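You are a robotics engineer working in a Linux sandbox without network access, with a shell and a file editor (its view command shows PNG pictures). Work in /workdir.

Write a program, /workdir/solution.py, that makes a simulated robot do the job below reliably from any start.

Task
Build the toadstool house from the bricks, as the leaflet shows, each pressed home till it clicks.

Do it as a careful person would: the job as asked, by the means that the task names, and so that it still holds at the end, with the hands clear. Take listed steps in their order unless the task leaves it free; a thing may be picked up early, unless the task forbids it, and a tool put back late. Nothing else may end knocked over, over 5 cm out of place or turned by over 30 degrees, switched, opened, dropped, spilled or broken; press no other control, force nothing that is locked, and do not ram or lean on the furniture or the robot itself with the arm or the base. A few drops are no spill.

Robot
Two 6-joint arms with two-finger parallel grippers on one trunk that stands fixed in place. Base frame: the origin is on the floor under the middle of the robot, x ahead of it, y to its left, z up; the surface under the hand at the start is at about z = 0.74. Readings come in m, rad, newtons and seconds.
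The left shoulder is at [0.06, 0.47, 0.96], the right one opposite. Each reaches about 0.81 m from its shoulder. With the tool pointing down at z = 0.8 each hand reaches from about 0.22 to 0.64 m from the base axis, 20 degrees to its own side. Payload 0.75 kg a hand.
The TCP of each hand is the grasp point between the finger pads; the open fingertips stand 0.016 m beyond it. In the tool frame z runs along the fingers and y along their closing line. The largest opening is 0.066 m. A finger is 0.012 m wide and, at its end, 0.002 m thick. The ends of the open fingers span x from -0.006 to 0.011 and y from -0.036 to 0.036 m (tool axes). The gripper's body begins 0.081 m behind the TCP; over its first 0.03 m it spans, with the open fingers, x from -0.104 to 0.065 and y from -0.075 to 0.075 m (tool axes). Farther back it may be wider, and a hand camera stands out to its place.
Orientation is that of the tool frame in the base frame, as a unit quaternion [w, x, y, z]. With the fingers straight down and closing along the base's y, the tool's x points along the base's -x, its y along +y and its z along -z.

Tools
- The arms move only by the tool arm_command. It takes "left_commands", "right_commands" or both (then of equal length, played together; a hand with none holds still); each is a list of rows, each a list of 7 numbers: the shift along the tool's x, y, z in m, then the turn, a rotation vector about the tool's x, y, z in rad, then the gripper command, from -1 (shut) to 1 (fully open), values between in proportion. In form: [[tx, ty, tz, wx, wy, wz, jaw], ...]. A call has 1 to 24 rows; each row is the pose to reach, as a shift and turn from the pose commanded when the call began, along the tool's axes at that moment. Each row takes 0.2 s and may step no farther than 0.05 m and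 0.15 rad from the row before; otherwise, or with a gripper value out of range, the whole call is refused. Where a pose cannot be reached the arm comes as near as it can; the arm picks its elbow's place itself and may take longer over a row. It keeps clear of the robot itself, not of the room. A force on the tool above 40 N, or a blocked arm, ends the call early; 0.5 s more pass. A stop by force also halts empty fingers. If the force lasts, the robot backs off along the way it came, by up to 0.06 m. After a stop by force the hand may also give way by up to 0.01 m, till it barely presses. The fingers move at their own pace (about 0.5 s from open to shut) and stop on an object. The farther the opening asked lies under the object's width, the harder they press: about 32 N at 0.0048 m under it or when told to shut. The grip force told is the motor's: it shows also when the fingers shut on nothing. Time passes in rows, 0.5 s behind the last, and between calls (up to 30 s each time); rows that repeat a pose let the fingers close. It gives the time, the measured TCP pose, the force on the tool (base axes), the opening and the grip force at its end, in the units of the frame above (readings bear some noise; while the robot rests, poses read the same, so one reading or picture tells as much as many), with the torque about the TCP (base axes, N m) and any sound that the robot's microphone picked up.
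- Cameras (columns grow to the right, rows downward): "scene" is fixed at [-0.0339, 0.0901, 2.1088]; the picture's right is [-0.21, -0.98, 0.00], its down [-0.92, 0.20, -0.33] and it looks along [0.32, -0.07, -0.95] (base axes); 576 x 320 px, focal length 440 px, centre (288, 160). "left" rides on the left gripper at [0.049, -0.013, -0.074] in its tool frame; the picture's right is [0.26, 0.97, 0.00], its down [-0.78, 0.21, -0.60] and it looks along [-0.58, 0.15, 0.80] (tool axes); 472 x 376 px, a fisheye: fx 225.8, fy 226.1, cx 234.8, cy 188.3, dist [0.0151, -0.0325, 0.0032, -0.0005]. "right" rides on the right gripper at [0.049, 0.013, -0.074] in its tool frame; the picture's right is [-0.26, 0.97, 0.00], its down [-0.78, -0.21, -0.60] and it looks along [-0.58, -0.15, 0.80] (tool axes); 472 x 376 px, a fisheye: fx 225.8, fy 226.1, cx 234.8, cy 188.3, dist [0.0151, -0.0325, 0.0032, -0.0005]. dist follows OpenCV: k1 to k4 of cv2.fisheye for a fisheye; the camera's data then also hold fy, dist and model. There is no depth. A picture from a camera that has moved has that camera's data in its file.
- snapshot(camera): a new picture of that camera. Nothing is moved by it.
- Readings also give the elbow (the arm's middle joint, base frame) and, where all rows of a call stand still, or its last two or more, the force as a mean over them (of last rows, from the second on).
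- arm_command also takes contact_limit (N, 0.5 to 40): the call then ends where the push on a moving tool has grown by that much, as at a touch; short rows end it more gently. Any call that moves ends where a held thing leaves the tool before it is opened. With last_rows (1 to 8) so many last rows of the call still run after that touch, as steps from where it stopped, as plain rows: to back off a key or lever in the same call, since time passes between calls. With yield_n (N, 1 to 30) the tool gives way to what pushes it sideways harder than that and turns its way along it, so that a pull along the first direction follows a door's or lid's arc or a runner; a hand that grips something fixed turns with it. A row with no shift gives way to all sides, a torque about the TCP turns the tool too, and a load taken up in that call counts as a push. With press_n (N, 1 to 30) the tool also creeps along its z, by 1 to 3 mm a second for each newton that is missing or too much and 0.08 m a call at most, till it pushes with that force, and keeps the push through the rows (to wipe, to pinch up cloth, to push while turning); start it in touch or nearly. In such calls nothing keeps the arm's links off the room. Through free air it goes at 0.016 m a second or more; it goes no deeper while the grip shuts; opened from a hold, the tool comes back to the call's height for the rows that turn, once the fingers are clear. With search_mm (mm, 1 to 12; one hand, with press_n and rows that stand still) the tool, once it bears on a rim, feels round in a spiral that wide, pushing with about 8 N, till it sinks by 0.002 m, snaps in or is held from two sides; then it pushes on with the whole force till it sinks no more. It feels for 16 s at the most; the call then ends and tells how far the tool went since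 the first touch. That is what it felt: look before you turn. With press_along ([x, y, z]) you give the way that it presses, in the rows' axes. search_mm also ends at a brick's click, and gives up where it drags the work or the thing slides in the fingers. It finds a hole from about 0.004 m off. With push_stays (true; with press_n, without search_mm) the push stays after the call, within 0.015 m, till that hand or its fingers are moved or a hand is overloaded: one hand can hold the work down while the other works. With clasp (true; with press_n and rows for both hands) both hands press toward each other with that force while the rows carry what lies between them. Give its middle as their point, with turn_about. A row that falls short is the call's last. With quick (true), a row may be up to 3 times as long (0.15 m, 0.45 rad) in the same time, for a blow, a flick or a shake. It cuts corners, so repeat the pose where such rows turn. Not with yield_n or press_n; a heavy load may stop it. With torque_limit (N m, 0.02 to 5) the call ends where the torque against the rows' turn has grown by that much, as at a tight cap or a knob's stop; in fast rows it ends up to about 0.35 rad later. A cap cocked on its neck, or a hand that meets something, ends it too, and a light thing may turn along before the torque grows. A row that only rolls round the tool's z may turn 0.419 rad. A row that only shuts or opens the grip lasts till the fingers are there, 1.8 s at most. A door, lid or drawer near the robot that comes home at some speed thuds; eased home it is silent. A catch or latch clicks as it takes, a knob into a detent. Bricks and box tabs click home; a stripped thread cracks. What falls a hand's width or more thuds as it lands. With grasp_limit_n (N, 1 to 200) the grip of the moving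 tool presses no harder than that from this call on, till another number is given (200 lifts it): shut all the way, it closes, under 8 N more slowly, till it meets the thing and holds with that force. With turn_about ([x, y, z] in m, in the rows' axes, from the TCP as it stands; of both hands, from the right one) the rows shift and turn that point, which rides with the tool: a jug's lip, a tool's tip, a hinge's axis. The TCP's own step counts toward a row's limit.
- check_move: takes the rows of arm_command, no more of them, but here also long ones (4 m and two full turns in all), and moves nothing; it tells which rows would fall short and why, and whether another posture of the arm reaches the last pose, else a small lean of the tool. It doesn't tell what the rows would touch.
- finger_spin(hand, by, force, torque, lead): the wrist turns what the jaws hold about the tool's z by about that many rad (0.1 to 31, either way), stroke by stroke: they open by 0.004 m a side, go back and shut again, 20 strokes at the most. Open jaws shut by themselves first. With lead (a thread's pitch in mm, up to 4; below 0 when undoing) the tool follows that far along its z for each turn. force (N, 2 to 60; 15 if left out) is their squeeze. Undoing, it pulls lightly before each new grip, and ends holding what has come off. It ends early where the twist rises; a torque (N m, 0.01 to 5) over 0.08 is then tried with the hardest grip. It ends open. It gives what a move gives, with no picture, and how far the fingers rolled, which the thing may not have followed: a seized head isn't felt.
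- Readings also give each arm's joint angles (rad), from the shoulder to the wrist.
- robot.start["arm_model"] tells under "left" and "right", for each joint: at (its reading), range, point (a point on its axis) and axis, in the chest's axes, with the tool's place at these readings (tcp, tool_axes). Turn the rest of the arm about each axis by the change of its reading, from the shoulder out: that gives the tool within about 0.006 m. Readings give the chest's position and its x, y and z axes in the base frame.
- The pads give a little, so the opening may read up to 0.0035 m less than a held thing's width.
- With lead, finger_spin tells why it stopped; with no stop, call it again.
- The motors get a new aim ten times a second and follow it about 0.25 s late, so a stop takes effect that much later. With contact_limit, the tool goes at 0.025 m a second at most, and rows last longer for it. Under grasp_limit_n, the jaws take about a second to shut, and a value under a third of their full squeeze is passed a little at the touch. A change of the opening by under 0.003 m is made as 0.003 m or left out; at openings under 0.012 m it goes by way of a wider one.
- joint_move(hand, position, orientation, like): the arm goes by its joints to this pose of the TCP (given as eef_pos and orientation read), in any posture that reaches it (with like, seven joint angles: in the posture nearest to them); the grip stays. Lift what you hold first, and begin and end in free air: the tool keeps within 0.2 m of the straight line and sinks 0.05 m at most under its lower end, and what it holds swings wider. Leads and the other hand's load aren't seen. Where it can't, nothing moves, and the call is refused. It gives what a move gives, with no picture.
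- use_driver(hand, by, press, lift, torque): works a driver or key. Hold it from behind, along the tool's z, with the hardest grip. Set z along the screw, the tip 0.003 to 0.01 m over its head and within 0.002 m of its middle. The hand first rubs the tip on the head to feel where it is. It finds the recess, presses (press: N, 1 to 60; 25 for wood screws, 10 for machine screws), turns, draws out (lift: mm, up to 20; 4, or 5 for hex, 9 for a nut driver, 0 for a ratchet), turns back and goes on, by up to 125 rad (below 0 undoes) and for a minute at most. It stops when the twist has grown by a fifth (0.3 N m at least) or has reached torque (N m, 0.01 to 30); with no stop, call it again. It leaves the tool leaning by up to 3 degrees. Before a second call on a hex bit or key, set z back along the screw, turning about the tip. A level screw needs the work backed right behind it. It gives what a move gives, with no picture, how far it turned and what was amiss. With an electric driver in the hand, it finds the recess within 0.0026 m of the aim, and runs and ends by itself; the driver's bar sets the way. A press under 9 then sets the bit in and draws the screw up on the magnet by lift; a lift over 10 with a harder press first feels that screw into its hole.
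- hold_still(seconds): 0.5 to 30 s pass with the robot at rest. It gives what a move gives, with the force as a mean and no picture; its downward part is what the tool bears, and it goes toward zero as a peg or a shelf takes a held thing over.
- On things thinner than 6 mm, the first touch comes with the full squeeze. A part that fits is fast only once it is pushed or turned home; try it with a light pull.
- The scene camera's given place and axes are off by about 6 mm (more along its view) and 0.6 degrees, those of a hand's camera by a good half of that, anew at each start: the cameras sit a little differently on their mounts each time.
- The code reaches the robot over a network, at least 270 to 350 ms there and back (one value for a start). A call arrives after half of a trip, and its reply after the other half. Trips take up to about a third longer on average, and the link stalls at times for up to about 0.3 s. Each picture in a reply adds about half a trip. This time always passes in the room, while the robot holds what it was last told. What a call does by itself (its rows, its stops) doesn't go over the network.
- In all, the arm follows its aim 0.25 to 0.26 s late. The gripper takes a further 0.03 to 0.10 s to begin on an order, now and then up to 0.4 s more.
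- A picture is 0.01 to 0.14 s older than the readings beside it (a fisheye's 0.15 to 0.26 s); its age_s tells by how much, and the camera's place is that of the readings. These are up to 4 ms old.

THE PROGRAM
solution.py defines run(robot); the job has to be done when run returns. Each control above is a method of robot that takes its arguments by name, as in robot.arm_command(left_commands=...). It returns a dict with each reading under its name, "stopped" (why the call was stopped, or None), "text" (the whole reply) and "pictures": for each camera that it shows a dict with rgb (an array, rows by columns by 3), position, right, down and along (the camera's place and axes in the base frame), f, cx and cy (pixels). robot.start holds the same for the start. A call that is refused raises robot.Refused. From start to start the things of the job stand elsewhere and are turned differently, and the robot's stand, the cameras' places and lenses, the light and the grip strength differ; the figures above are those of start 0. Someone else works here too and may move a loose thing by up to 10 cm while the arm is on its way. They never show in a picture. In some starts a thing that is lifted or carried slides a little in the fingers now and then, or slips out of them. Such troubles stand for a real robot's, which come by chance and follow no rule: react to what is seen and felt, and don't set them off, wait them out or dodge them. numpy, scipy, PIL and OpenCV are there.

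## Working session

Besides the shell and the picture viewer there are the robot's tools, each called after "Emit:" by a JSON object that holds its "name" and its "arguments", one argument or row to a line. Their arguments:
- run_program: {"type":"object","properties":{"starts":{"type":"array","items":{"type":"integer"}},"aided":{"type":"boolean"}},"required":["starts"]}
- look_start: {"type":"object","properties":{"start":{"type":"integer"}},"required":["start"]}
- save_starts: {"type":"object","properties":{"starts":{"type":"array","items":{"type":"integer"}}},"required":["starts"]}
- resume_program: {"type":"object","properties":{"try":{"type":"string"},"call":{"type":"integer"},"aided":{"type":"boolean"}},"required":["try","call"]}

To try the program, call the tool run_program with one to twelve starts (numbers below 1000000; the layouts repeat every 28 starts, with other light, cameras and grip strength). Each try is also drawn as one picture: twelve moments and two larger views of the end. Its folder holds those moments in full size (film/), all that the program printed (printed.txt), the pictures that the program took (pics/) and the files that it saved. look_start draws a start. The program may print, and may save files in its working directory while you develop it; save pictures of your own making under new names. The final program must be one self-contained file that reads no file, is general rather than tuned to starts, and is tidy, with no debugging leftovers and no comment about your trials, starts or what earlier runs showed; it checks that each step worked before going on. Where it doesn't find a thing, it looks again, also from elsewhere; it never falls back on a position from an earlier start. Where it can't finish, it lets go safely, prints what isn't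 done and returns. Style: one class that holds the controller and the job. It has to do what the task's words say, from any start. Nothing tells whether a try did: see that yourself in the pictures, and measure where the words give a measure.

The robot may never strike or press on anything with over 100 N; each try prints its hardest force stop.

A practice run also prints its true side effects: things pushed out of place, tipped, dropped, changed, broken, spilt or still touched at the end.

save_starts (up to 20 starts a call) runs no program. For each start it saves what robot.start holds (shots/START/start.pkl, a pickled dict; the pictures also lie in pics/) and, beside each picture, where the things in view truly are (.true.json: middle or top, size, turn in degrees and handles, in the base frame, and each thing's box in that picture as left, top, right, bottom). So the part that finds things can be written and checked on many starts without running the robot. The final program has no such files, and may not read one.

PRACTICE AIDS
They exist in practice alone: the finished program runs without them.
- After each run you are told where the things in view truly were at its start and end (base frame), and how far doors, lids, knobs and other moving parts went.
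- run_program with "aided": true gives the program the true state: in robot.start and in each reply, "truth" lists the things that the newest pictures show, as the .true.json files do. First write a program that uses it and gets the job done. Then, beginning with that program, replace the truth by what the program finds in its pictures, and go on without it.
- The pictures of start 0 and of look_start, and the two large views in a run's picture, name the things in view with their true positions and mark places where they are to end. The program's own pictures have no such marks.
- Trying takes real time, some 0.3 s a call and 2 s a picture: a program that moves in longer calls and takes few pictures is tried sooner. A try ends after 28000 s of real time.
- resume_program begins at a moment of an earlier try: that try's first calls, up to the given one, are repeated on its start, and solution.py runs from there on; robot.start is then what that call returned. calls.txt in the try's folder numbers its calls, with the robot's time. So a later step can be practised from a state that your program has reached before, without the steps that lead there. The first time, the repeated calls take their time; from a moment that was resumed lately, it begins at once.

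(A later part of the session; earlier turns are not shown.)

```bash
cd /workdir; cat src/d_* src/e_* src/f_* src/g_*
```

```text
# ---------------------------------------------------------------- the arms

SIDE = {"left": 1, "right": -1}
SHOULDER = {hand: np.array([0.06, 0.47 * side, 0.96]) for hand, side in SIDE.items()}
PARKED = {hand: pose(DOWN, (0.3, 0.47 * side, 1.0)) for hand, side in SIDE.items()}
UPPER_ARM, FOREARM, HAND = np.array([0.0595, 0, 0.3]), 0.3, 0.1997
JOINT_LOW = np.array([-3.05, -1.815, 0.035, -3.05, -1.83, -3.05])
JOINT_HIGH = np.array([3.05, 1.2217, 2.62, 3.05, 2.199, 3.05])
CHEST, CHEST_FACING = np.array([0.179, 0, 0.833]), rot_y(-0.4)[:, 0]


def chain(hand, q):
    """The tool's frame at the joint angles (waist, shoulder, elbow, roll, wrist, spin), and its Jacobian."""
    waist = rot_z(q[0])
    elbow = SHOULDER[hand] + waist @ rot_y(q[1]) @ UPPER_ARM
    forearm = waist @ rot_y(q[1] + q[2])
    wrist = elbow + FOREARM * forearm[:, 2]
    rolled = forearm @ rot_z(q[3])
    tool = rolled @ rot_y(q[4]) @ rot_z(q[5])
    tip = wrist + HAND * tool[:, 2]
    axes = np.array([UP, waist[:, 1], waist[:, 1], forearm[:, 2], rolled[:, 1], tool[:, 2]])
    levers = tip - np.array([SHOULDER[hand], SHOULDER[hand], elbow, wrist, wrist, wrist])
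    return pose(tool, tip), np.c_[np.cross(axes, levers), axes].T


def joints_for(hand, tool):
    """The joint angles, elbow up, for this frame of the tool; out of reach, the arm is stretched toward it."""
    wrist = tool[:3, 3] - HAND * tool[:3, 2] - SHOULDER[hand]
    upper, crank = norm(UPPER_ARM), np.arctan2(UPPER_ARM[0], UPPER_ARM[2])
    cosine = (wrist @ wrist - upper ** 2 - FOREARM ** 2) / (2 * upper * FOREARM)
    bend, waist = np.arccos(np.clip(cosine, -1, 0.99)), np.arctan2(wrist[1], wrist[0])
    rise = np.arctan2(norm(wrist[:2]), wrist[2]) - np.arctan2(FOREARM * np.sin(bend), upper + FOREARM * np.cos(bend))
    rest = (rot_z(waist) @ rot_y(rise + bend)).T @ tool[:3, :3]
    return np.array([waist, rise - crank, bend + crank, np.arctan2(rest[1, 2], rest[0, 2]),
                     np.arccos(np.clip(rest[2, 2], -1, 1)), np.arctan2(rest[2, 1], -rest[2, 0])])


def body_margin(tool):
    """How far the rim of the gripper's body stays from the slanted plane that the robot keeps clear before its trunk."""
    return CHEST_FACING @ (apply(tool, -0.078 * UP) - CHEST) - 0.078 * norm(np.cross(CHEST_FACING, tool[:3, 2]))


def joint_margin(hand, tool):
    """How far, in rad, the joints stay from their ends, a stretched elbow, a straight wrist and the trunk."""
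    q = joints_for(hand, tool)
    return min((q - JOINT_LOW).min(), (JOINT_HIGH - q).min(), q[2] - 0.4, q[4] - 0.15, 1.9 - abs(q[3]),
               6 * (body_margin(tool) - 0.012))


def reading_pose(reading, hand):
    rotation = Rotation.from_quat(np.roll(reading[hand + "_orientation"], -1)).as_matrix()
    return pose(rotation, reading[hand + "_eef_pos"])


# The open fingers' tips in the tool's frame: the outline that the hand's camera sees of each.
FINGERTIP = np.array([[10.9, 43.6, 1], [9.05, 33, 16], [-1.25, 33, 16], [-6.6, 34.4, 1]]) / 1000


def camera_mount(picture, tool):
    """The camera's frame in the tool's, corrected by where the open fingertips show in its picture."""
    view, edges = make_view(picture), []
    for side in (-1, 1):
        corners = (FINGERTIP * (1, side, 1))[::-side]
        edges += [np.r_[a + (b - a) * t, (b - a) / norm(b - a), STUD]
                  for a, b in zip(corners, corners[1:]) for t in np.linspace(0.15, 0.85, 8)]
    edges = np.array(edges)
    moves = grid(span(0.009, 0.001), span(0.009, 0.001), span(0.008, 0.002))
    normals = across(view, tool, edges)[2]
    pixels = project(view, apply(tool, edges[:, :3] + moves[:, None]))
    brightness = view.image.max(2)
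    contrast = (lookup(brightness, pixels + 2 * normals) - lookup(brightness, pixels - 2 * normals)).clip(-30, 50)
    start = tool @ shift(*moves[contrast.mean(1).argmax()])
    seen = fit_edges(view, lambda _: edges, start, [0.006] * 3 + [1e-5] * 3, (3, 2.5, 2, 2)).pose
    return inverse(seen) @ view.pose


# The joints' stiffness in N m/rad, and how far a joint's aim has to lead it to move it back or forth, in rad.
STIFFNESS = np.array([43, 265, 360, 37, 37, 10])


def usual_leads(hand, q):
    reach = norm(chain(hand, q)[0][:2, 3] - SHOULDER[hand][:2])
    return np.array([[-2.6, -12 - 72 * reach, -12, -0.5, -6.5, -3.6], [2.3, 5 - 20 * reach, 3.5, 1.0, 1.8, 2.2]]) / 1000


# How far an arm may truly be from its readings: joint offsets, sag with reach, the tool's seat, and a local rest.
ARM_DOUBT = np.array([0.02] + [0.03] * 7 + [0.002] * 3 + [0.007] * 3 + [0.0007] * 3 + [0.003] * 3)
LOCAL = slice(14, 20)


def true_tool(hand, q, errors):
    reach = norm(chain(hand, q)[0][:2, 3] - SHOULDER[hand][:2]) - 0.5
    tool = chain(hand, q + errors[:6] + reach * np.r_[0, errors[6:8], 0, 0, 0])[0]
    return nudged(tool @ nudged(np.eye(4), errors[8:14]), errors[LOCAL])


PAD, TIP = (0.002, 0, 0.011), (0.009, 0, 0.016)


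def grasp_frame(x, y, tips, heading, lean):
    """The tool over a point, fingers leaning toward the heading, with their lowest corner at the height tips."""
    tool = pose(rot_z(heading) @ rot_y(-lean) @ DOWN)
    pad, corner = apply(tool, [PAD, TIP])
    return shift(x - pad[0], y - pad[1], tips - corner[2]) @ tool


# ---------------------------------------------------------------- the room

CELL = 0.002
CELLS = grid(np.arange(-0.8, 0.8, CELL), np.arange(0, 1.1, CELL))[:, ::-1].reshape(800, 550, 2)
SHEET, SHEET_LEAN = np.array([0.425, 0.30]), np.radians(30)

# The gripper's body, its camera and what lies behind them, as points in the tool's frame.
BODY = np.vstack([grid(np.linspace(-0.104, 0.065, 9), np.linspace(-0.075, 0.075, 8), [-0.078]),
                  grid([0.04, 0.055, 0.07], span(0.03, 0.015), [-0.069]), grid([0.085], span(0.03, 0.015), [-0.09]),
                  grid(np.linspace(-0.13, 0.08, 8), span(0.06, 0.03), [-0.14]), grid(*[span(0.05, 0.025)] * 2, [-0.2])])


def cell_of(points):
    return (points[..., :2] - CELLS[0, 0]) / CELL


def hand_points(opening):
    across_, out, side, back = grid(np.linspace(0, 1, 4), [0, 0.5, 1], [-1, 1], np.linspace(0, 0.31, 10) ** 2).T
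    x = (1 - across_) * (-0.002 - 0.36 * back) + across_ * (0.009 + 0.13 * back)
    y = side * (opening / 2 + out * np.minimum(0.003 + 0.6 * back, 0.042))
    return np.vstack([np.c_[x, y, 0.016 - back], BODY])


def clearance(heights, hand, tool, points):
    """How high the points that ride with the tool, and the forearm, stay above the map of heights."""
    wrist = tool[:3, 3] - HAND * tool[:3, 2]
    forearm = wrist + np.outer(np.linspace(0, 0.4, 10), (SHOULDER[hand] - wrist) * (1, 1, 0)) - 0.05 * UP
    points = np.vstack([apply(tool, points), forearm])
    return (points[:, 2] - lookup(heights, cell_of(points))).min()


def height_map(ground, solids, margin):
    """The heights of the ground and the solids on it, each grown sideways by the margin."""
    heights = ground.copy()
    for kind, frame in sorted(solids, key=lambda solid: apply(solid[1], SHAPES[solid[0]].corners)[:, 2].max()):
        corners = apply(frame, SHAPES[kind].corners)
        cv2.fillConvexPoly(heights, cv2.convexHull(cell_of(corners).round().astype(np.int32)), corners[:, 2].max())
    size = 2 * round(margin / CELL) + 1
    return cv2.dilate(np.maximum(heights, ground), cv2.getStructuringElement(cv2.MORPH_ELLIPSE, (size, size)))


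def is_free(heights, kind, frame):
    return lookup(heights, cell_of(apply(frame, SHAPES[kind].edges[::2, :3]))).max() < TABLE + 0.001


def on_sheet(flat):
    """Points of the leaflet, given from its middle, in the frame of its lower edge."""
    up = flat[:, 1] + SHEET[1] / 2
    return np.c_[up * np.sin(SHEET_LEAN), flat[:, 0], up * np.cos(SHEET_LEAN)]


def ground_with(leaflet):
    behind, aside = np.moveaxis((CELLS - leaflet[:2, 3]) @ leaflet[:2, :2], 2, 0) + [[[0.008]], [[0]]]
    under = (behind > 0) & (behind < 0.35) & (np.abs(aside) < SHEET[0] / 2 + 0.012)
    return (TABLE + under * np.minimum(0.01 + behind / np.tan(SHEET_LEAN), 0.275)).astype(np.float32)


def find_leaflet(view):
    """The frame of the leaflet's lower edge: a sheet full of print, lighter than what lies round it."""
    grey = view.image.min(2)
    paper = cv2.morphologyEx(grey, cv2.MORPH_CLOSE, np.ones((27, 27), np.uint8))
    ink = cv2.GaussianBlur(((grey < 0.65 * paper) & view.clear).astype(np.float32), (0, 0), 4).clip(0, 0.2) - 0.06
    light = cv2.GaussianBlur(np.log(view.image[..., 2] + 20), (0, 0), 1)
    flat = grid(span(0.25, 0.025), span(0.175, 0.025))
    beyond = (np.abs(flat) - SHEET / 2).max(1)
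    points, signs = on_sheet(flat), 1.0 * (beyond < -0.014) - (beyond > 0.004)
    border = grid(np.linspace(-1, 1, 20), [-1, 1])
    rims = [on_sheet(np.vstack([border, border[:, ::-1]]) * (SHEET / 2 + out)) for out in (-0.006, 0.006)]
    best = on_table((0.7, 0.05), 0)
    for reach, step, swing, weight in ((0.36, 0.02, 0.8, 0), (0.05, 0.005, 0.24, 1.5), (0.008, 0.002, 0.03, 1.5)):
        moves, found = grid(span(reach, step), span(reach, step), [0]), []
        for frame in (best @ pose(rot_z(yaw)) for yaw in span(swing, swing / 8)):
            face, inner, outer = (project(view, apply(frame, p) + moves[:, None]) for p in (points, *rims))
            edge = (lookup(light, inner) - lookup(light, outer)).clip(-0.15, 0.15)
            score = lookup(ink * view.clear, face) @ signs
            score += weight * (edge * lookup(view.clear, inner) * lookup(view.clear, outer)).sum(1)
            found.append((score.max(), shift(*moves[score.argmax()]) @ frame))
        score, best = max(found, key=lambda entry: entry[0])
    return best if score > 15 else None


# ---------------------------------------------------------------- finding bricks

NEAR = 0.30


def outline(view, points, grow=0):
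    """The part of the picture that a convex body with these corners covers."""
    a, b = np.triu_indices(len(points), 1)
    points = np.vstack([points[a] + t * (points[b] - points[a]) for t in np.linspace(0, 1, 5)])
    mask = np.zeros(view.clear.shape, np.uint8)
    points = points[apply(inverse(view.pose), points)[:, 2] > 0.01]
    if len(points):
        hull = cv2.convexHull(project(view, points).round().astype(np.int32))
        cv2.fillConvexPoly(mask, hull, 1)
        cv2.polylines(mask, [hull], True, 1, 2 * grow + 1)
    return mask > 0


def patches(view, covered, reach):
    """Colour, place and area of each brick-sized patch within reach of the camera."""
    floor = np.dstack([CELLS[::2, ::2], np.full(CELLS[::2, ::2].shape[:2], TABLE + 0.012)])
    pixels = project(view, floor)
    ahead = apply(inverse(view.pose), floor)
    free = lookup(view.clear & ~covered, pixels) & (ahead[..., 2] > 0.3 * norm(ahead, axis=2))
    free &= (norm(ahead, axis=2) < reach + 0.06) & (np.abs(floor[..., :2] - (0.5, 0)) < (0.33, 0.68)).all(2)
    coloured = cv2.dilate(view.colours[..., :-1].max(2), np.ones((5, 5))) > 0.3
    usual = cv2.medianBlur((128 + 300 * view.pale).clip(0, 255).astype(np.uint8), 91) / 300 - 128 / 300
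    white = (cv2.GaussianBlur(view.pale, (0, 0), 1) > usual.clip(-0.08, 0.04) + 0.06) & ~coloured
    found = []
    for index, colour in enumerate(COLOURS):
        mask = (lookup(white if colour == "white" else view.colours[..., index] > 0.5, pixels) & free).astype(np.uint8)
        for operation in (cv2.MORPH_CLOSE, cv2.MORPH_OPEN):
            mask = cv2.morphologyEx(mask, operation, np.ones((3, 3), np.uint8))
        _, _, stats, middles = cv2.connectedComponentsWithStats(mask)
        for cells, middle in zip(stats[1:, 4], middles[1:]):
            place, area = np.r_[CELLS[0, 0] + 2 * CELL * middle, TABLE], cells * (2 * CELL) ** 2
            if 0.0005 < area < (0.02 if colour == "green" else 0.009) and norm(place - view.pose[:3, 3]) < reach:
                found.append(Record(colour=colour, place=place, area=area))
    return found


def share_shown(view, parts, frame):
    """How much of the parts' outline lies in the clear part of the picture."""
    return lookup(view.clear, project(view, apply(frame, SHAPES[parts[0].kind].ring))).mean()


def dark_holes(view, shape, frame):
    """The count of the studs whose holes show dark, less that of the studs that show none."""
    angles = np.arange(8) * np.pi / 4
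    tops, rim = shape.studs + STUD_H * UP, 0.0043 * np.c_[np.cos(angles), np.sin(angles), 0 * angles]
    holes, rims, grey = project(view, apply(frame, tops)), project(view, apply(frame, tops[:, None] + rim)), view.image.sum(2)
    contrast = 1 - lookup(grey, holes) / (np.median(lookup(grey, rims), 1) + 1)
    return (np.clip(contrast / 0.06, 0, 2) - 1) @ lookup(view.clear, holes)


def identify(view, parts, place, others):
    """The best fit of the parts, turned any way, near this place, with the evidence that it is they."""
    shape = SHAPES[parts[0].kind]
    yaws = np.arange(0, (shape.period if len(parts) == 1 else 2 * np.pi) - 0.01, np.pi / (12 if shape.half[0] < 0.04 else 20))
    guesses = search(view, parts, on_table(place, 0), 0.007 + 0.35 * shape.half[0], yaws, others)
    fit = locate(view, parts, guesses, [0.01, 0.01, 0.003, 0.03, 0.03, 0.2], others)
    fit.parts = parts
    fit.evidence = fit.count * (fit.match - 0.4) + 100 * fit.colour + 10 * dark_holes(view, shape, fit.pose)
    return fit


def convincing(parts, fit):
    needed = 0.2 if any(p.colour == "white" for p in parts) else max(1.15 - fit.match, 0.45)
    return fit.count > 40 and fit.match > 0.38 and fit.colour > needed


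# ---------------------------------------------------------------- the leaflet's steps

# The round bricks go in beside the finished house: the hand leans away from it, turned and tilted by so much.
ROUND_WAYS = [(0.7, 0.47), (0.35, 0.47), (0.0, 0.5), (-0.25, 0.61)]


def make_step(colour, kind, column, level, row=3.5, overhang=0):
    """A brick about this column and row of the base plate, its x pointing outward; it is held over the studs it sits on."""
    place = ((column - 3.5) * PITCH, (row - 2.5) * PITCH, PLATE_H + level * BRICK_H)
    step = part(kind, colour, pose(rot_z(np.pi * (column < 3.5)), place))
    step.ways, step.middle = [(0, 0), (np.pi, 0)], -overhang * PITCH / 2
    if kind == "round":
        step.ways = [(np.sign(place[0]) * (np.pi / 2 + inward), lean) for inward, lean in ROUND_WAYS]
    step.grasps = [grasp_frame(step.middle, 0, finger_height(kind), heading, lean) for heading, lean in step.ways]
    return step


def finger_height(kind):
    return 0.001 if kind == "flat" else 0.0075


STEPS = [make_step(*entry) for entry in (
    ("white", "2x2", 1.5, 0), ("white", "2x2", 5.5, 0), ("yellow", "2x2", 1.5, 1), ("yellow", "2x2", 5.5, 1),
    ("white", "arch", 3.5, 2), ("red", "2x4", 1.5, 3, 3.5, 1), ("red", "2x4", 5.5, 3, 3.5, 1),
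    ("white", "2x2", 2.5, 4), ("red", "2x2", 4.5, 4), ("red", "slope", 0.5, 4), ("red", "slope", 6.5, 4),
    ("red", "2x2", 3.5, 5), ("red", "slope", 1.5, 5), ("white", "slope", 5.5, 5), ("red", "flat", 3.5, 6),
    ("orange", "round", 0.5, 0, 0.5), ("blue", "round", 6.5, 0, 0.5))]
BASE = part("base", "green")


def alike(a, b):
    return (a.kind, a.colour) == (b.kind, b.colour)


def heading_to(hand, point):
    return np.arctan2(point[1] - SHOULDER[hand][1], point[0] - SHOULDER[hand][0])


def reach_to(hand, points):
    return norm(np.asarray(points)[..., :2] - SHOULDER[hand][:2], axis=-1)


def twins(kind, frame):
    """All frames in which the brick looks the same."""
    return [frame @ pose(rot_z(yaw)) for yaw in np.arange(0, 6.2, SHAPES[kind].period)]


def between(a, b, count):
    return [nudged(a, t * gap(b, a)) for t in np.linspace(0, 1, count)]


def opening_for(hand, tool, heights, askew=False):
    """The widest opening at which the hand can come to this pose round a brick, or 0."""
    if joint_margin(hand, tool) > 0:
        for opening in (0.056,) if askew else (0.048, 0.042, 0.038):
            points = hand_points(opening)
            if min(clearance(heights, hand, tool @ shift(z=-back), points) for back in (0, 0.02)) > 0:
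                return opening
    return 0


def ways_to_take(hand, kind, frame, heights):
    """The grasps by which the hand can take a brick: the tool in its frame, before and after the fingers turn it."""
    shape, far = SHAPES[kind], reach_to(hand, frame[:3, 3])
    square = shape.half[0] < PITCH
    for skew, lean in grid([0, 0.15, -0.15, 0.3, -0.3, 0.5, -0.5][:7 if square else 5], [0, 0.2, 0.38, 0.54, 0.68, 0.85]):
        for x in {0, (PITCH - shape.half[0]).round(3) * (lean > 0.5), (0.009 - shape.half[0]).round(3) * (lean > 0.8)}:
            for quarter in range(0, 4, 1 if square else 2) if far + x < 0.61 + 0.2 * lean else ():
                tips = finger_height("flat" if kind == "slope" and quarter % 2 else kind)
                before, after = (pose(rot_z(quarter * np.pi / 2)) @ grasp_frame(x, 0, tips, heading, lean)
                                 for heading in (skew, skew * (kind == "round")))
                if opening_for(hand, frame @ before, heights, not np.allclose(before, after)):
                    risk = 3 * abs(skew) + (tips < finger_height(kind)) + 0.5 * (shape.half[0] + x < 0.012)
                    yield Record(lean=lean, before=before, after=after, risk=risk)


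def stud_pairs(kind, heading, point, weight=120):
    """The pairs of studs that the fingertips can rest on, those nearest to this heading and point first."""
    studs, pairs = SHAPES[kind].studs + STUD_H * UP, []
    for a, b in zip(*np.triu_indices(len(studs), 1)):
        apart, middle = studs[b] - studs[a], (studs[a] + studs[b]) / 2
        swing = (np.arctan2(apart[1], apart[0]) - heading) % np.pi - np.pi / 2
        if norm(apart) < 0.059:
            pairs.append(Record(place=middle + 0.003 * rot_z(heading + swing)[:, 0], heading=heading + swing,
                                opening=norm(apart) - 0.0025,
                                cost=2 * abs(swing) + weight * norm(middle[:2] - point) - 20 * norm(apart)))
    return sorted(pairs, key=lambda pair: pair.cost)


def touch_on(hand, frame, pair, leans, heights):
    """The tool, in the thing's frame, with its fingertips on the studs at the first lean that will do, or None."""
    points = hand_points(pair.opening)
    for lean in leans:
        touch = grasp_frame(*pair.place, pair.heading, lean)
        if joint_margin(hand, frame @ touch) > 0.05 and clearance(heights, hand, frame @ touch, points) > 0.001:
            return touch
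    return None


def house_solids(site, steps):
    return [(step.kind, site @ step.pose) for step in steps]


def building_grasp(hand, site, step):
    """The step's grasp that leaves the joints room and leans least across the arm, and that room."""
    def room(grasp):
        tool = site @ step.pose @ grasp
        margin = min(joint_margin(hand, tool), joint_margin(hand, shift(z=0.03) @ tool), 0.2)
        return margin, -round(abs(rot_z(heading_to(hand, tool[:3, 3]))[:, 1] @ tool[:3, 2]), 3)

    grasp = max(step.grasps, key=room)
    return grasp, room(grasp)[0]


def can_build(hand, site, steps, ground, margin):
    """Whether the hand reaches the steps on a base plate at this site, with the leaflet out of the way."""
    return all(room > margin and clearance(ground, hand, site @ step.pose @ grasp, hand_points(0.048)) > 0.01
               for step in steps for grasp, room in [building_grasp(hand, site, step)])
```

```bash
cd /workdir; cat src/k_*
```

```text
class Builder:
    """The controller of both arms, what it knows of the table, and the job."""

    def __init__(self, robot):
        self.robot, self.reading = robot, robot.start
        self.state, self.doubt = np.zeros(2 * len(ARM_DOUBT)), np.diag(np.tile(ARM_DOUBT, 2) ** 2)
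        self.arms = {hand: Record(aim=None, opening=WIDE, seen_at=self.joints(hand), mount=None, load=None, anchored=False,
                                  sags=([0.0] * 2, [0.0] * 2), slots=np.arange(len(ARM_DOUBT)) + index * len(ARM_DOUBT))
                     for index, hand in enumerate(SIDE)}
        self.things, self.leaflet = [], None
        self.house = self.new_thing([BASE], np.eye(4))
        self.ground = np.full(CELLS.shape[:2], TABLE, np.float32)
        self.hand, self.site, self.spread, self.unfound = None, None, [], 0
        self.done, self.clicks, self.clicks_due = 0, 0, 1

    # ------------------------------------------------------------ moving

    def command(self, control, **arguments):
        try:
            self.reading = control(**arguments)
        except self.robot.Refused as refusal:
            raise RuntimeError(f"a move was refused: {refusal}") from refusal
        self.listen(self.reading)

    def listen(self, reply):
        """Counts the bricks that click home, less those that pop loose."""
        heard = str(reply.get("heard"))
        self.clicks += heard.count("click") - heard.count("pop")

    def joints(self, hand):
        side = -SIDE[hand]
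        q = np.delete(self.reading[hand + "_joint angles"], 2) * (side, 1, 1, side, 1, side)
        tool, rates = chain(hand, q)
        weights = np.array([5, 5, 5, 0.5, 0.5, 0.5])
        rates, rest = rates * weights[:, None], gap(reading_pose(self.reading, hand), tool) * weights
        return q + np.linalg.solve(rates.T @ rates + np.eye(6), rates.T @ rest)

    def tool(self, hand):
        return true_tool(hand, self.joints(hand), self.state[self.arms[hand].slots])

    def as_read(self, hand, target):
        """What the tool's pose reads when it truly is at the target."""
        errors, plain = self.state[self.arms[hand].slots], target
        for _ in range(3):
            q = joints_for(hand, plain)
            plain = nudged(target, gap(chain(hand, q)[0], true_tool(hand, q, errors)))
        return plain

    def leads(self, hand, q):
        """The joints' leads, with what this arm's shoulder has lately needed beyond the usual."""
        leads = usual_leads(hand, q)
        leads[:, 1] += [np.median(sags[-15:]) for sags in self.arms[hand].sags]
        return leads

    def easy_aim(self, hand, q):
        """The aims under which the joints stay where they are."""
        return q + self.leads(hand, q).mean(0) * (1, 1, 1, 1, 0, 1)

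    def anchor(self, hand):
        """Gives the arm an aim that is known exactly, where it stands."""
        q, side = self.easy_aim(hand, self.joints(hand)), -SIDE[hand]
        tool = chain(hand, q)[0]
        self.command(self.robot.joint_move, hand=hand, position=tool[:3, 3].tolist(),
                     orientation=np.roll(Rotation.from_matrix(tool[:3, :3]).as_quat(), 1).tolist(),
                     like=np.insert(q * (side, 1, 1, side, 1, side), 2, 0).tolist())
        self.arms[hand].aim, self.arms[hand].anchored = q, not self.reading["stopped"]

    def send(self, hand, aims, opening=None):
        """Plays joint aims as rows."""
        arm = self.arms[hand]
        arm.opening = arm.opening if opening is None else opening
        aims, frames = list(aims), [chain(hand, arm.aim)[0]]
        while aims:
            frames, rows = frames[-1:], []
            while aims and len(rows) < 24:
                frame = chain(hand, aims[0])[0]
                step = gap(frame, frames[-1])
                if norm(step[:3]) > 0.049 or norm(step[3:]) > 0.148:
                    aims.insert(0, (aims[0] + arm.aim) / 2)
                    continue
                arm.aim, row = aims.pop(0), inverse(frames[0]) @ frame
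                frames.append(frame)
                rows.append([*row[:3, 3].tolist(), *turn_of(row).tolist(), 2 * float(arm.opening) / WIDE - 1])
            self.command(self.robot.arm_command, **{hand + "_commands": rows})
            stop = self.reading["stopped"]
            if stop:
                arm.aim, arm.anchored = self.joints(hand), False
                self.anchor(hand)
                raise RuntimeError(f"the {hand} arm was stopped: {stop}")
            if "out of reach" in self.reading["text"] or self.adrift(hand):
                dbg('CLIPPED', self.reading["text"][:400])
                self.anchor(hand)
                frames = [chain(hand, arm.aim)[0]]

    def adrift(self, hand):
        """Whether the tool rests far from its aim though nothing holds it back: then the robot has another aim."""
        away = gap(chain(hand, self.arms[hand].aim)[0], chain(hand, self.easy_aim(hand, self.joints(hand)))[0])
        return norm(away[:3]) > 0.025 + 0.001 * norm(self.reading[hand + "_wrist_force"])

    def path(self, hand, targets):
        """Joint angles that take the tool from where it is through the targets on straight lines."""
        path = [self.joints(hand)]
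        for target in targets:
            goal = self.as_read(hand, target)
            start, change = path[-1], joints_for(hand, goal) - path[-1]
            begin = chain(hand, start)[0][:3, 3]
            for t in np.linspace(0, 1, 6 + int(norm(goal[:3, 3] - begin) / 0.025 + abs(change[5]) / 0.25))[1:]:
                q = start + t * change
                for _ in range(3 * (t < 1)):
                    tool, rates = chain(hand, q)
                    rates, error = rates[:3, :3], begin + t * (goal[:3, 3] - begin) - tool[:3, 3]
                    q[:3] += np.linalg.solve(rates.T @ rates + 0.001 * np.eye(3), rates.T @ error)
                path.append(q)
        return path

    def move(self, hand, *targets, pace=0.035, opening=None, push=0.0):
        """Takes the tool through the targets, each joint's aim leading it by its friction."""
        path = self.path(hand, targets)
        frames = [chain(hand, q)[0] for q in path]
        steps = np.array([gap(b, a) for a, b in zip(frames, frames[1:])])
        rows = np.r_[0, np.cumsum(np.maximum(norm(steps[:, :3], axis=1) / pace, norm(steps[:, 3:], axis=1) / 0.12))]
        times = rows[-1] - np.r_[0, 0.1, 0.4, np.arange(1, rows[-1])]
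        times = times[np.r_[True, times[1:] > 0]][::-1]
        last, aims = path[0], []
        back, forth = self.leads(hand, last)
        way = np.clip((self.arms[hand].aim - last - back) / (forth - back), 0.2, 0.8)
        for q in np.transpose([np.interp(times, rows, joint) for joint in np.transpose(path)]):
            moving = np.abs(q - last) > 0.001
            way, last = np.where(moving, q > last, way), np.where(moving, q, last)
            back, forth = self.leads(hand, q)
            aims.append(q + back + way * (forth - back) + self.strain(hand, q, push))
        self.send(hand, aims, opening)
        q, sunk, arm = self.joints(hand), path[-1][1] - path[0][1], self.arms[hand]
        if len(targets) == 1 and abs(sunk) > 0.015 and not push and self.reading[hand + "_wrist_force"][2] < 8:
            arm.sags[int(sunk > 0)].append((arm.aim - q - usual_leads(hand, q))[int(sunk > 0), 1])

    def travel(self, hand, target, opening=None):
        """Moves to the target high enough above all that is known, after the other arm has made room."""
        if target is not PARKED[hand]:
            self.park("left" if hand == "right" else "right")
        arm = self.arms[hand]
        if not arm.anchored:
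            self.anchor(hand)
        start, opening = self.tool(hand), None if arm.load else opening
        heights, points = self.heights(0.012), self.riders(hand, max(arm.opening, opening or 0))
        for level in np.arange(min(start[2, 3], target[2, 3]), TABLE + 0.35, 0.015):
            ends = [shift(z=max(level - end[2, 3], 0)) @ end for end in (start, target)]
            path = self.path(hand, ends)[len(self.path(hand, ends[:1])) - 1:]
            errors = self.state[arm.slots]
            if min(clearance(heights, hand, true_tool(hand, q, errors), points) for q in path) > 0.009:
                break
        if level > start[2, 3] + 0.002:
            self.move(hand, ends[0], pace=0.025)
        self.move(hand, ends[1], target, opening=opening)

    def arrive(self, hand, target, slack):
        """Takes the tool to the target's height within the slack, unless it is kept well off; tells whether it is near."""
        aim = target
        for attempt in range(4):
            self.move(hand, aim, pace=0.012)
            error = gap(self.tool(hand), target)
            dbg('pick', error * U, [np.median(s[-15:]).round(4) for s in self.arms[hand].sags])
            if (norm(error[:2]) < 0.003 and abs(error[2]) < slack) or error[2] > 0.007:
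                break
            aim = shift(z=-np.clip(error[2], -0.003, 0.002) * (attempt > 0)) @ aim
        return norm(error[:3]) < 0.007

    @staticmethod
    def strain(hand, q, push):
        """How far the aims must lead the joints for the tool to push straight down with this force."""
        return -push * chain(hand, q)[1][2] / STIFFNESS

    def rest(self, hand, opening=None):
        """Takes all push off the tool and leaves the joints where they are; then sets the fingers."""
        q, strain = self.joints(hand), self.strain(hand, self.joints(hand), 1)
        if abs(strain @ (self.arms[hand].aim - self.easy_aim(hand, q))) > 0.02 * np.abs(strain).sum():
            self.anchor(hand)
        if opening is not None:
            self.send(hand, [self.easy_aim(hand, q)], opening)

    def settle(self, hand, held, goal, tolerance=0.00035):
        """Trims the wrist till the frame held, lowered by the shoulder alone, would land on the goal."""
        extra, before = np.zeros(3), np.zeros(6)
        for _ in range(11):
            q = self.joints(hand)
            frame, rates = self.tool(hand) @ held, chain(hand, q)[1]
            rates[:3] += np.cross(rates[3:].T, frame[:3, 3] - self.tool(hand)[:3, 3]).T
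            error = gap(goal, frame)
            if norm(error[:3]) > 0.02:
                raise RuntimeError("the hand doesn't come over the studs")
            lower = error[2] / rates[2, 1]
            error -= rates[:, 1] * lower
            rates -= np.outer(rates[:, 1], rates[2] / rates[2, 1])
            trims = np.linalg.solve(rates[[0, 1, 5], 3:], error[[0, 1, 5]])
            sizes = np.abs(trims) * np.r_[norm(rates[:2, 3:5], axis=0), 0.035]
            dbg('settle', np.round(error * U, 2), sizes * 1e3, (self.arms[hand].aim - q) * 1e3)
            if sizes.max() < tolerance:
                return
            (back, forth), aim = self.leads(hand, q), self.easy_aim(hand, q)
            aim[1] = q[1] + forth[1] - 0.005
            stuck = np.abs(q - before)[3:] < 0.001
            extra = np.where(stuck & (sizes > tolerance), extra + 0.002 * np.sign(trims), 0)
            trimmed = q[3:] + trims + extra + np.where(trims > 0, forth[3:], back[3:])
            aim[3:], before = np.where(sizes > tolerance, trimmed, aim[3:]), q
            self.send(hand, [aim])
            tolerance *= 1.05

    def lower(self, hand, drop, push):
        """Lowers the tool by the shoulder alone, so that the other joints stay trimmed, and on to a light push."""
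        q = self.joints(hand)
        start = self.easy_aim(hand, q)
        start[1] = q[1] + self.leads(hand, q)[1, 1]
        end = start.copy()
        end[1] += self.strain(hand, q, push)[1] - drop / chain(hand, q)[1][2, 1]
        self.send(hand, np.linspace(start, end, 4)[1:])

    def press(self, hand, start, push):
        """Pushes straight down; the joints with little friction keep the tool where it was at the joint angles start."""
        q = self.joints(hand)
        tool, rates = chain(hand, q)
        light, weights = [0, 3, 4, 5], np.array([1, 1, 0, 0.04, 0.04, 0.04])
        drift = gap(chain(hand, start)[0], tool) * weights
        q[light] += 1.5 * np.linalg.lstsq(rates[:, light] * weights[:, None], drift, rcond=None)[0]
        end = self.easy_aim(hand, q)
        end[1] = q[1] + self.leads(hand, q)[1, 1]
        end += self.strain(hand, q, push)
        self.send(hand, np.linspace(self.arms[hand].aim, end, 4)[1:])

    # ------------------------------------------------------------ seeing

    def solids(self, *skipped):
        """The kind and frame of each part that stands on the table."""
        return [(p.kind, self.where(thing) @ p.pose) for thing in self.things
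                if all(thing is not s for s in skipped) for p in thing.parts]

    def heights(self, margin, *skipped):
        """The map of heights; a house that has been lost may stand anywhere round its last place."""
        heights = height_map(self.ground, self.solids(*skipped), margin)
        if self.house.parts[1:] and not self.knows(self.house):
            top = TABLE + max(p.pose[2, 3] for p in self.house.parts) + BRICK_H + STUD_H
            heights = np.maximum(heights, top * (norm(CELLS - self.where(self.house)[:2, 3], axis=2) < 0.18))
        return heights.astype(np.float32)

    def riders(self, hand, opening):
        """The points of the hand and its load in the tool's frame."""
        load = self.arms[hand].load
        held = [apply(load.held, SHAPES[load.parts[0].kind].edges[::3, :3])] if load else []
        return np.vstack([hand_points(2 * PITCH if load else opening)] + held)

    def look_at(self, point, distance=0.16, hand=None, swing=0.0):
        """A view of a point of the table from this far beyond the fingers, by the nearer hand unless one is named."""
        hand = hand or ("left" if point[1] > 0 else "right")
        heading = heading_to(hand, point)
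        heights, points = self.heights(0.015), hand_points(WIDE)
        for back, lean in grid(distance + np.arange(0, 0.3, 0.04), np.arange(0, 0.9, 0.12)):
            tool = on_table(point, heading) @ pose(rot_y(-lean) @ rot_z(swing) @ DOWN) @ shift(z=-back)
            if joint_margin(hand, tool) > 0.1 and clearance(heights, hand, tool, points) > 0.02:
                self.travel(hand, tool, WIDE)
                break
        return self.look(hand)

    def picture(self, camera):
        reply = self.robot.snapshot(camera=camera)
        self.listen(reply)
        return reply["pictures"][camera]

    def look(self, hand):
        """A view from the hand; the arm's local error is forgotten as far as it has moved since the last."""
        arm, q = self.arms[hand], self.joints(hand)
        kept = np.exp(-norm((q - arm.seen_at) * (1, 1, 1, 1, 1, 0.3)) / 0.5)
        local, arm.seen_at = arm.slots[LOCAL], q
        self.state[local] *= kept
        self.doubt[local] *= kept
        self.doubt[:, local] *= kept
        self.doubt[local, local] += (1.02 - kept ** 2) * ARM_DOUBT[LOCAL] ** 2
        view = make_view(self.picture(hand), self.tool(hand) @ arm.mount)
        view.hand, view.q = hand, q
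        return view

    def new_thing(self, parts, frame):
        thing = Record(parts=parts, slots=len(self.state) + np.arange(3), held=None, sure=False, range=9.0, moves=0)
        self.state, self.doubt = np.pad(self.state, (0, 3)), np.pad(self.doubt, (0, 3))
        self.put(thing, frame)
        return thing

    def put(self, thing, frame, doubt=0.02):
        self.state[thing.slots] = *frame[:2, 3], yaw_of(frame)
        self.loosen(thing, doubt)

    def loosen(self, thing, doubt):
        self.doubt[thing.slots, thing.slots] += (doubt * np.array([1, 1, 20])) ** 2

    def where(self, thing):
        return on_table(self.state[thing.slots[:2]], self.state[thing.slots[2]])

    def sensitivity(self, view, thing, in_tool, state):
        """Where a frame that is seen from the tool lies, and how its gap to the thing changes with the state."""
        slots = self.arms[view.hand].slots
        seen, rates = true_tool(view.hand, view.q, state[slots]) @ in_tool, np.zeros((6, len(state)))
        rates[:, slots] = np.transpose([gap(seen, true_tool(view.hand, view.q, state[slots] + 1e-5 * d) @ in_tool) * 1e5
                                        for d in np.eye(len(slots))])
        rates[[0, 1, 5], thing.slots] = 1
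        return seen, rates

    def weigh(self, view, thing, fit):
        """The arm's errors and the things' places as this fit would correct them, and how odd the fit is."""
        in_tool = self.arms[view.hand].mount @ inverse(view.pose) @ fit.pose
        noise = 4 * np.linalg.inv(fit.information + np.eye(6)) + np.diag([1e-8] * 3 + [1e-6] * 3)
        state = self.state
        for _ in range(2):
            seen, rates = self.sensitivity(view, thing, in_tool, state)
            surprise = gap(seen, on_table(state[thing.slots[:2]], state[thing.slots[2]])) + rates @ (state - self.state)
            spread = rates @ self.doubt @ rates.T + noise
            gain = np.linalg.solve(spread, rates @ self.doubt).T
            state = self.state + gain @ surprise
        return Record(state=state, doubt=self.doubt - gain @ spread @ gain.T, surprise=surprise,
                      oddness=surprise @ np.linalg.solve(spread, surprise))

    def fuse(self, view, thing, fit):
        """Takes a fit into the map; one far from what was expected tells that the thing has been moved."""
        result, before = self.weigh(view, thing, fit), (self.state.copy(), self.doubt.copy())
        dbg('fuse', thing.parts[0].colour, thing.parts[0].kind, result.surprise * U, 'chi %.1f match %.2f col %.2f n %d' % (result.oddness, fit.match, fit.colour, fit.count))
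        if result.oddness > 25:
            self.put(thing, fit.pose)
            result = self.weigh(view, thing, fit)
        if result.oddness > 50:
            self.state, self.doubt = before
            return False
        self.state, self.doubt = result.state, (result.doubt + result.doubt.T) / 2
        view.pose = true_tool(view.hand, view.q, self.state[self.arms[view.hand].slots]) @ self.arms[view.hand].mount
        return True

    def loads(self):
        return [(arm.load.parts[0].kind, self.tool(hand) @ arm.load.held) for hand, arm in self.arms.items() if arm.load]

    def around(self, thing):
        """The solids that may hide the thing from a hand's camera."""
        place = self.where(thing)[:2, 3]
        return self.loads() + [(kind, frame) for kind, frame in self.solids(thing)
                               if norm(frame[:2, 3] - place) < 0.08 + frame[2, 3] - TABLE]

    def track(self, view, thing):
        """Finds a known thing in the view about where it is expected."""
        guess, others = self.where(thing), self.around(thing)
        rates = self.sensitivity(view, thing, self.arms[view.hand].mount @ inverse(view.pose) @ guess, self.state)[1]
        sigma = np.sqrt(np.diag(rates @ self.doubt @ rates.T))
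        guesses = search(view, thing.parts, guess, min(0.005 + 2.5 * norm(sigma[:2]), 0.035),
                         span(min(3 * sigma[5], 0.4), 0.1), others)
        fit = locate(view, thing.parts, [guess] + guesses, [0.01] * 3 + [0.06, 0.06, 0.1], others)
        if not convincing(thing.parts, fit): dbg('untracked', thing.parts[0].colour, thing.parts[0].kind, guess[:2, 3] * 1e3, 'match %.2f col %.2f n %d' % (fit.match, fit.colour, fit.count))
        return convincing(thing.parts, fit) and self.fuse(view, thing, fit)

    def examine(self, view, thing, area=None):
        """Decides anew what the thing at this place is and how it is turned."""
        colour, place, others = thing.parts[0].colour, self.where(thing)[:3, 3], self.around(thing)
        kinds = sorted({step.kind for step in STEPS if step.colour == colour})
        kinds = [kind for kind in kinds if area is None or area > 2.4 * SHAPES[kind].half.prod() or len(kinds) == 1]
        choices = [thing.parts] if thing is self.house else [[part(kind, colour)] for kind in kinds]
        fits = [identify(view, parts, place, others) for parts in choices]
        before = self.where(thing)
        for fit in fits:
            if len(fit.parts) == 1:
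                fit.pose = min(twins(fit.parts[0].kind, fit.pose), key=lambda frame: norm(gap(frame, before)))
            self.put(thing, fit.pose)
            fit.evidence -= self.weigh(view, thing, fit).oddness
        fits.sort(key=lambda fit: -fit.evidence)
        dbg('examine', colour, place[:2] * 1e3, [(f.parts[0].kind, round(f.evidence), round(f.match, 2), round(float(f.colour), 2)) for f in fits])
        if not fits or not convincing(fits[0].parts, fits[0]) or share_shown(view, fits[0].parts, fits[0].pose) < 0.6:
            return False
        thing.parts, thing.range = fits[0].parts, norm(place - view.pose[:3, 3])
        thing.sure = share_shown(view, thing.parts, fits[0].pose) > 0.85 and all(
            fits[0].evidence > fit.evidence + 15 for fit in fits[1:])
        self.put(thing, fits[0].pose)
        return self.fuse(view, thing, fits[0])

    def forget(self, thing):
        self.things = [other for other in self.things if other is not thing]

    def unexplained(self, view, reach):
        """The patches of the view that are neither the leaflet nor a known thing."""
        covered = outline(view, apply(self.leaflet, on_sheet(grid([-1, 1], [-1, 1]) * (SHEET / 2 + 0.015))))
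        for kind, frame in self.solids() + self.loads():
            covered |= outline(view, apply(frame, SHAPES[kind].corners), 2)
        return patches(view, covered, reach)

    def scan(self, view, target=None):
        """Brings the map up to date with all that the view shows from near by."""
        for thing in sorted(self.things, key=lambda t: norm(self.where(t)[:3, 3] - view.pose[:3, 3])):
            distance = norm(self.where(thing)[:3, 3] - view.pose[:3, 3])
            shown = share_shown(view, thing.parts, self.where(thing))
            points = apply(self.where(thing), SHAPES[thing.parts[0].kind].studs)
            if thing is target or (distance < NEAR and shown > 0.8 and unhidden(view, points, self.around(thing)).all()):
                doubtful = thing is not self.house and (not thing.sure or (thing is target and distance < 0.75 * thing.range))
                if not (not doubtful and self.track(view, thing)) and not self.examine(view, thing):
                    dbg('forget', thing.parts[0].colour, thing.parts[0].kind)
                    self.forget(thing)
        tried = []
        while True:
            fresh = [p for p in self.unexplained(view, NEAR) if all(norm(p.place - place) > 0.015 for place in tried)
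                     and not (p.colour == "green" and self.knows(self.house))]
            if not fresh:
                return
            patch = min(fresh, key=lambda p: (p.colour != "green", norm(p.place - view.pose[:3, 3])))
            thing = self.house if patch.colour == "green" else self.new_thing([part("2x2", patch.colour)], np.eye(4))
            tried.append(patch.place)
            self.put(thing, on_table(patch.place, 0))
            if self.examine(view, thing, patch.area):
                self.things = [thing] + [other for other in self.things if other is self.house
                                         or norm(self.state[other.slots[:2]] - self.state[thing.slots[:2]]) > 0.028]

    def knows(self, thing):
        return any(thing is other for other in self.things)
```

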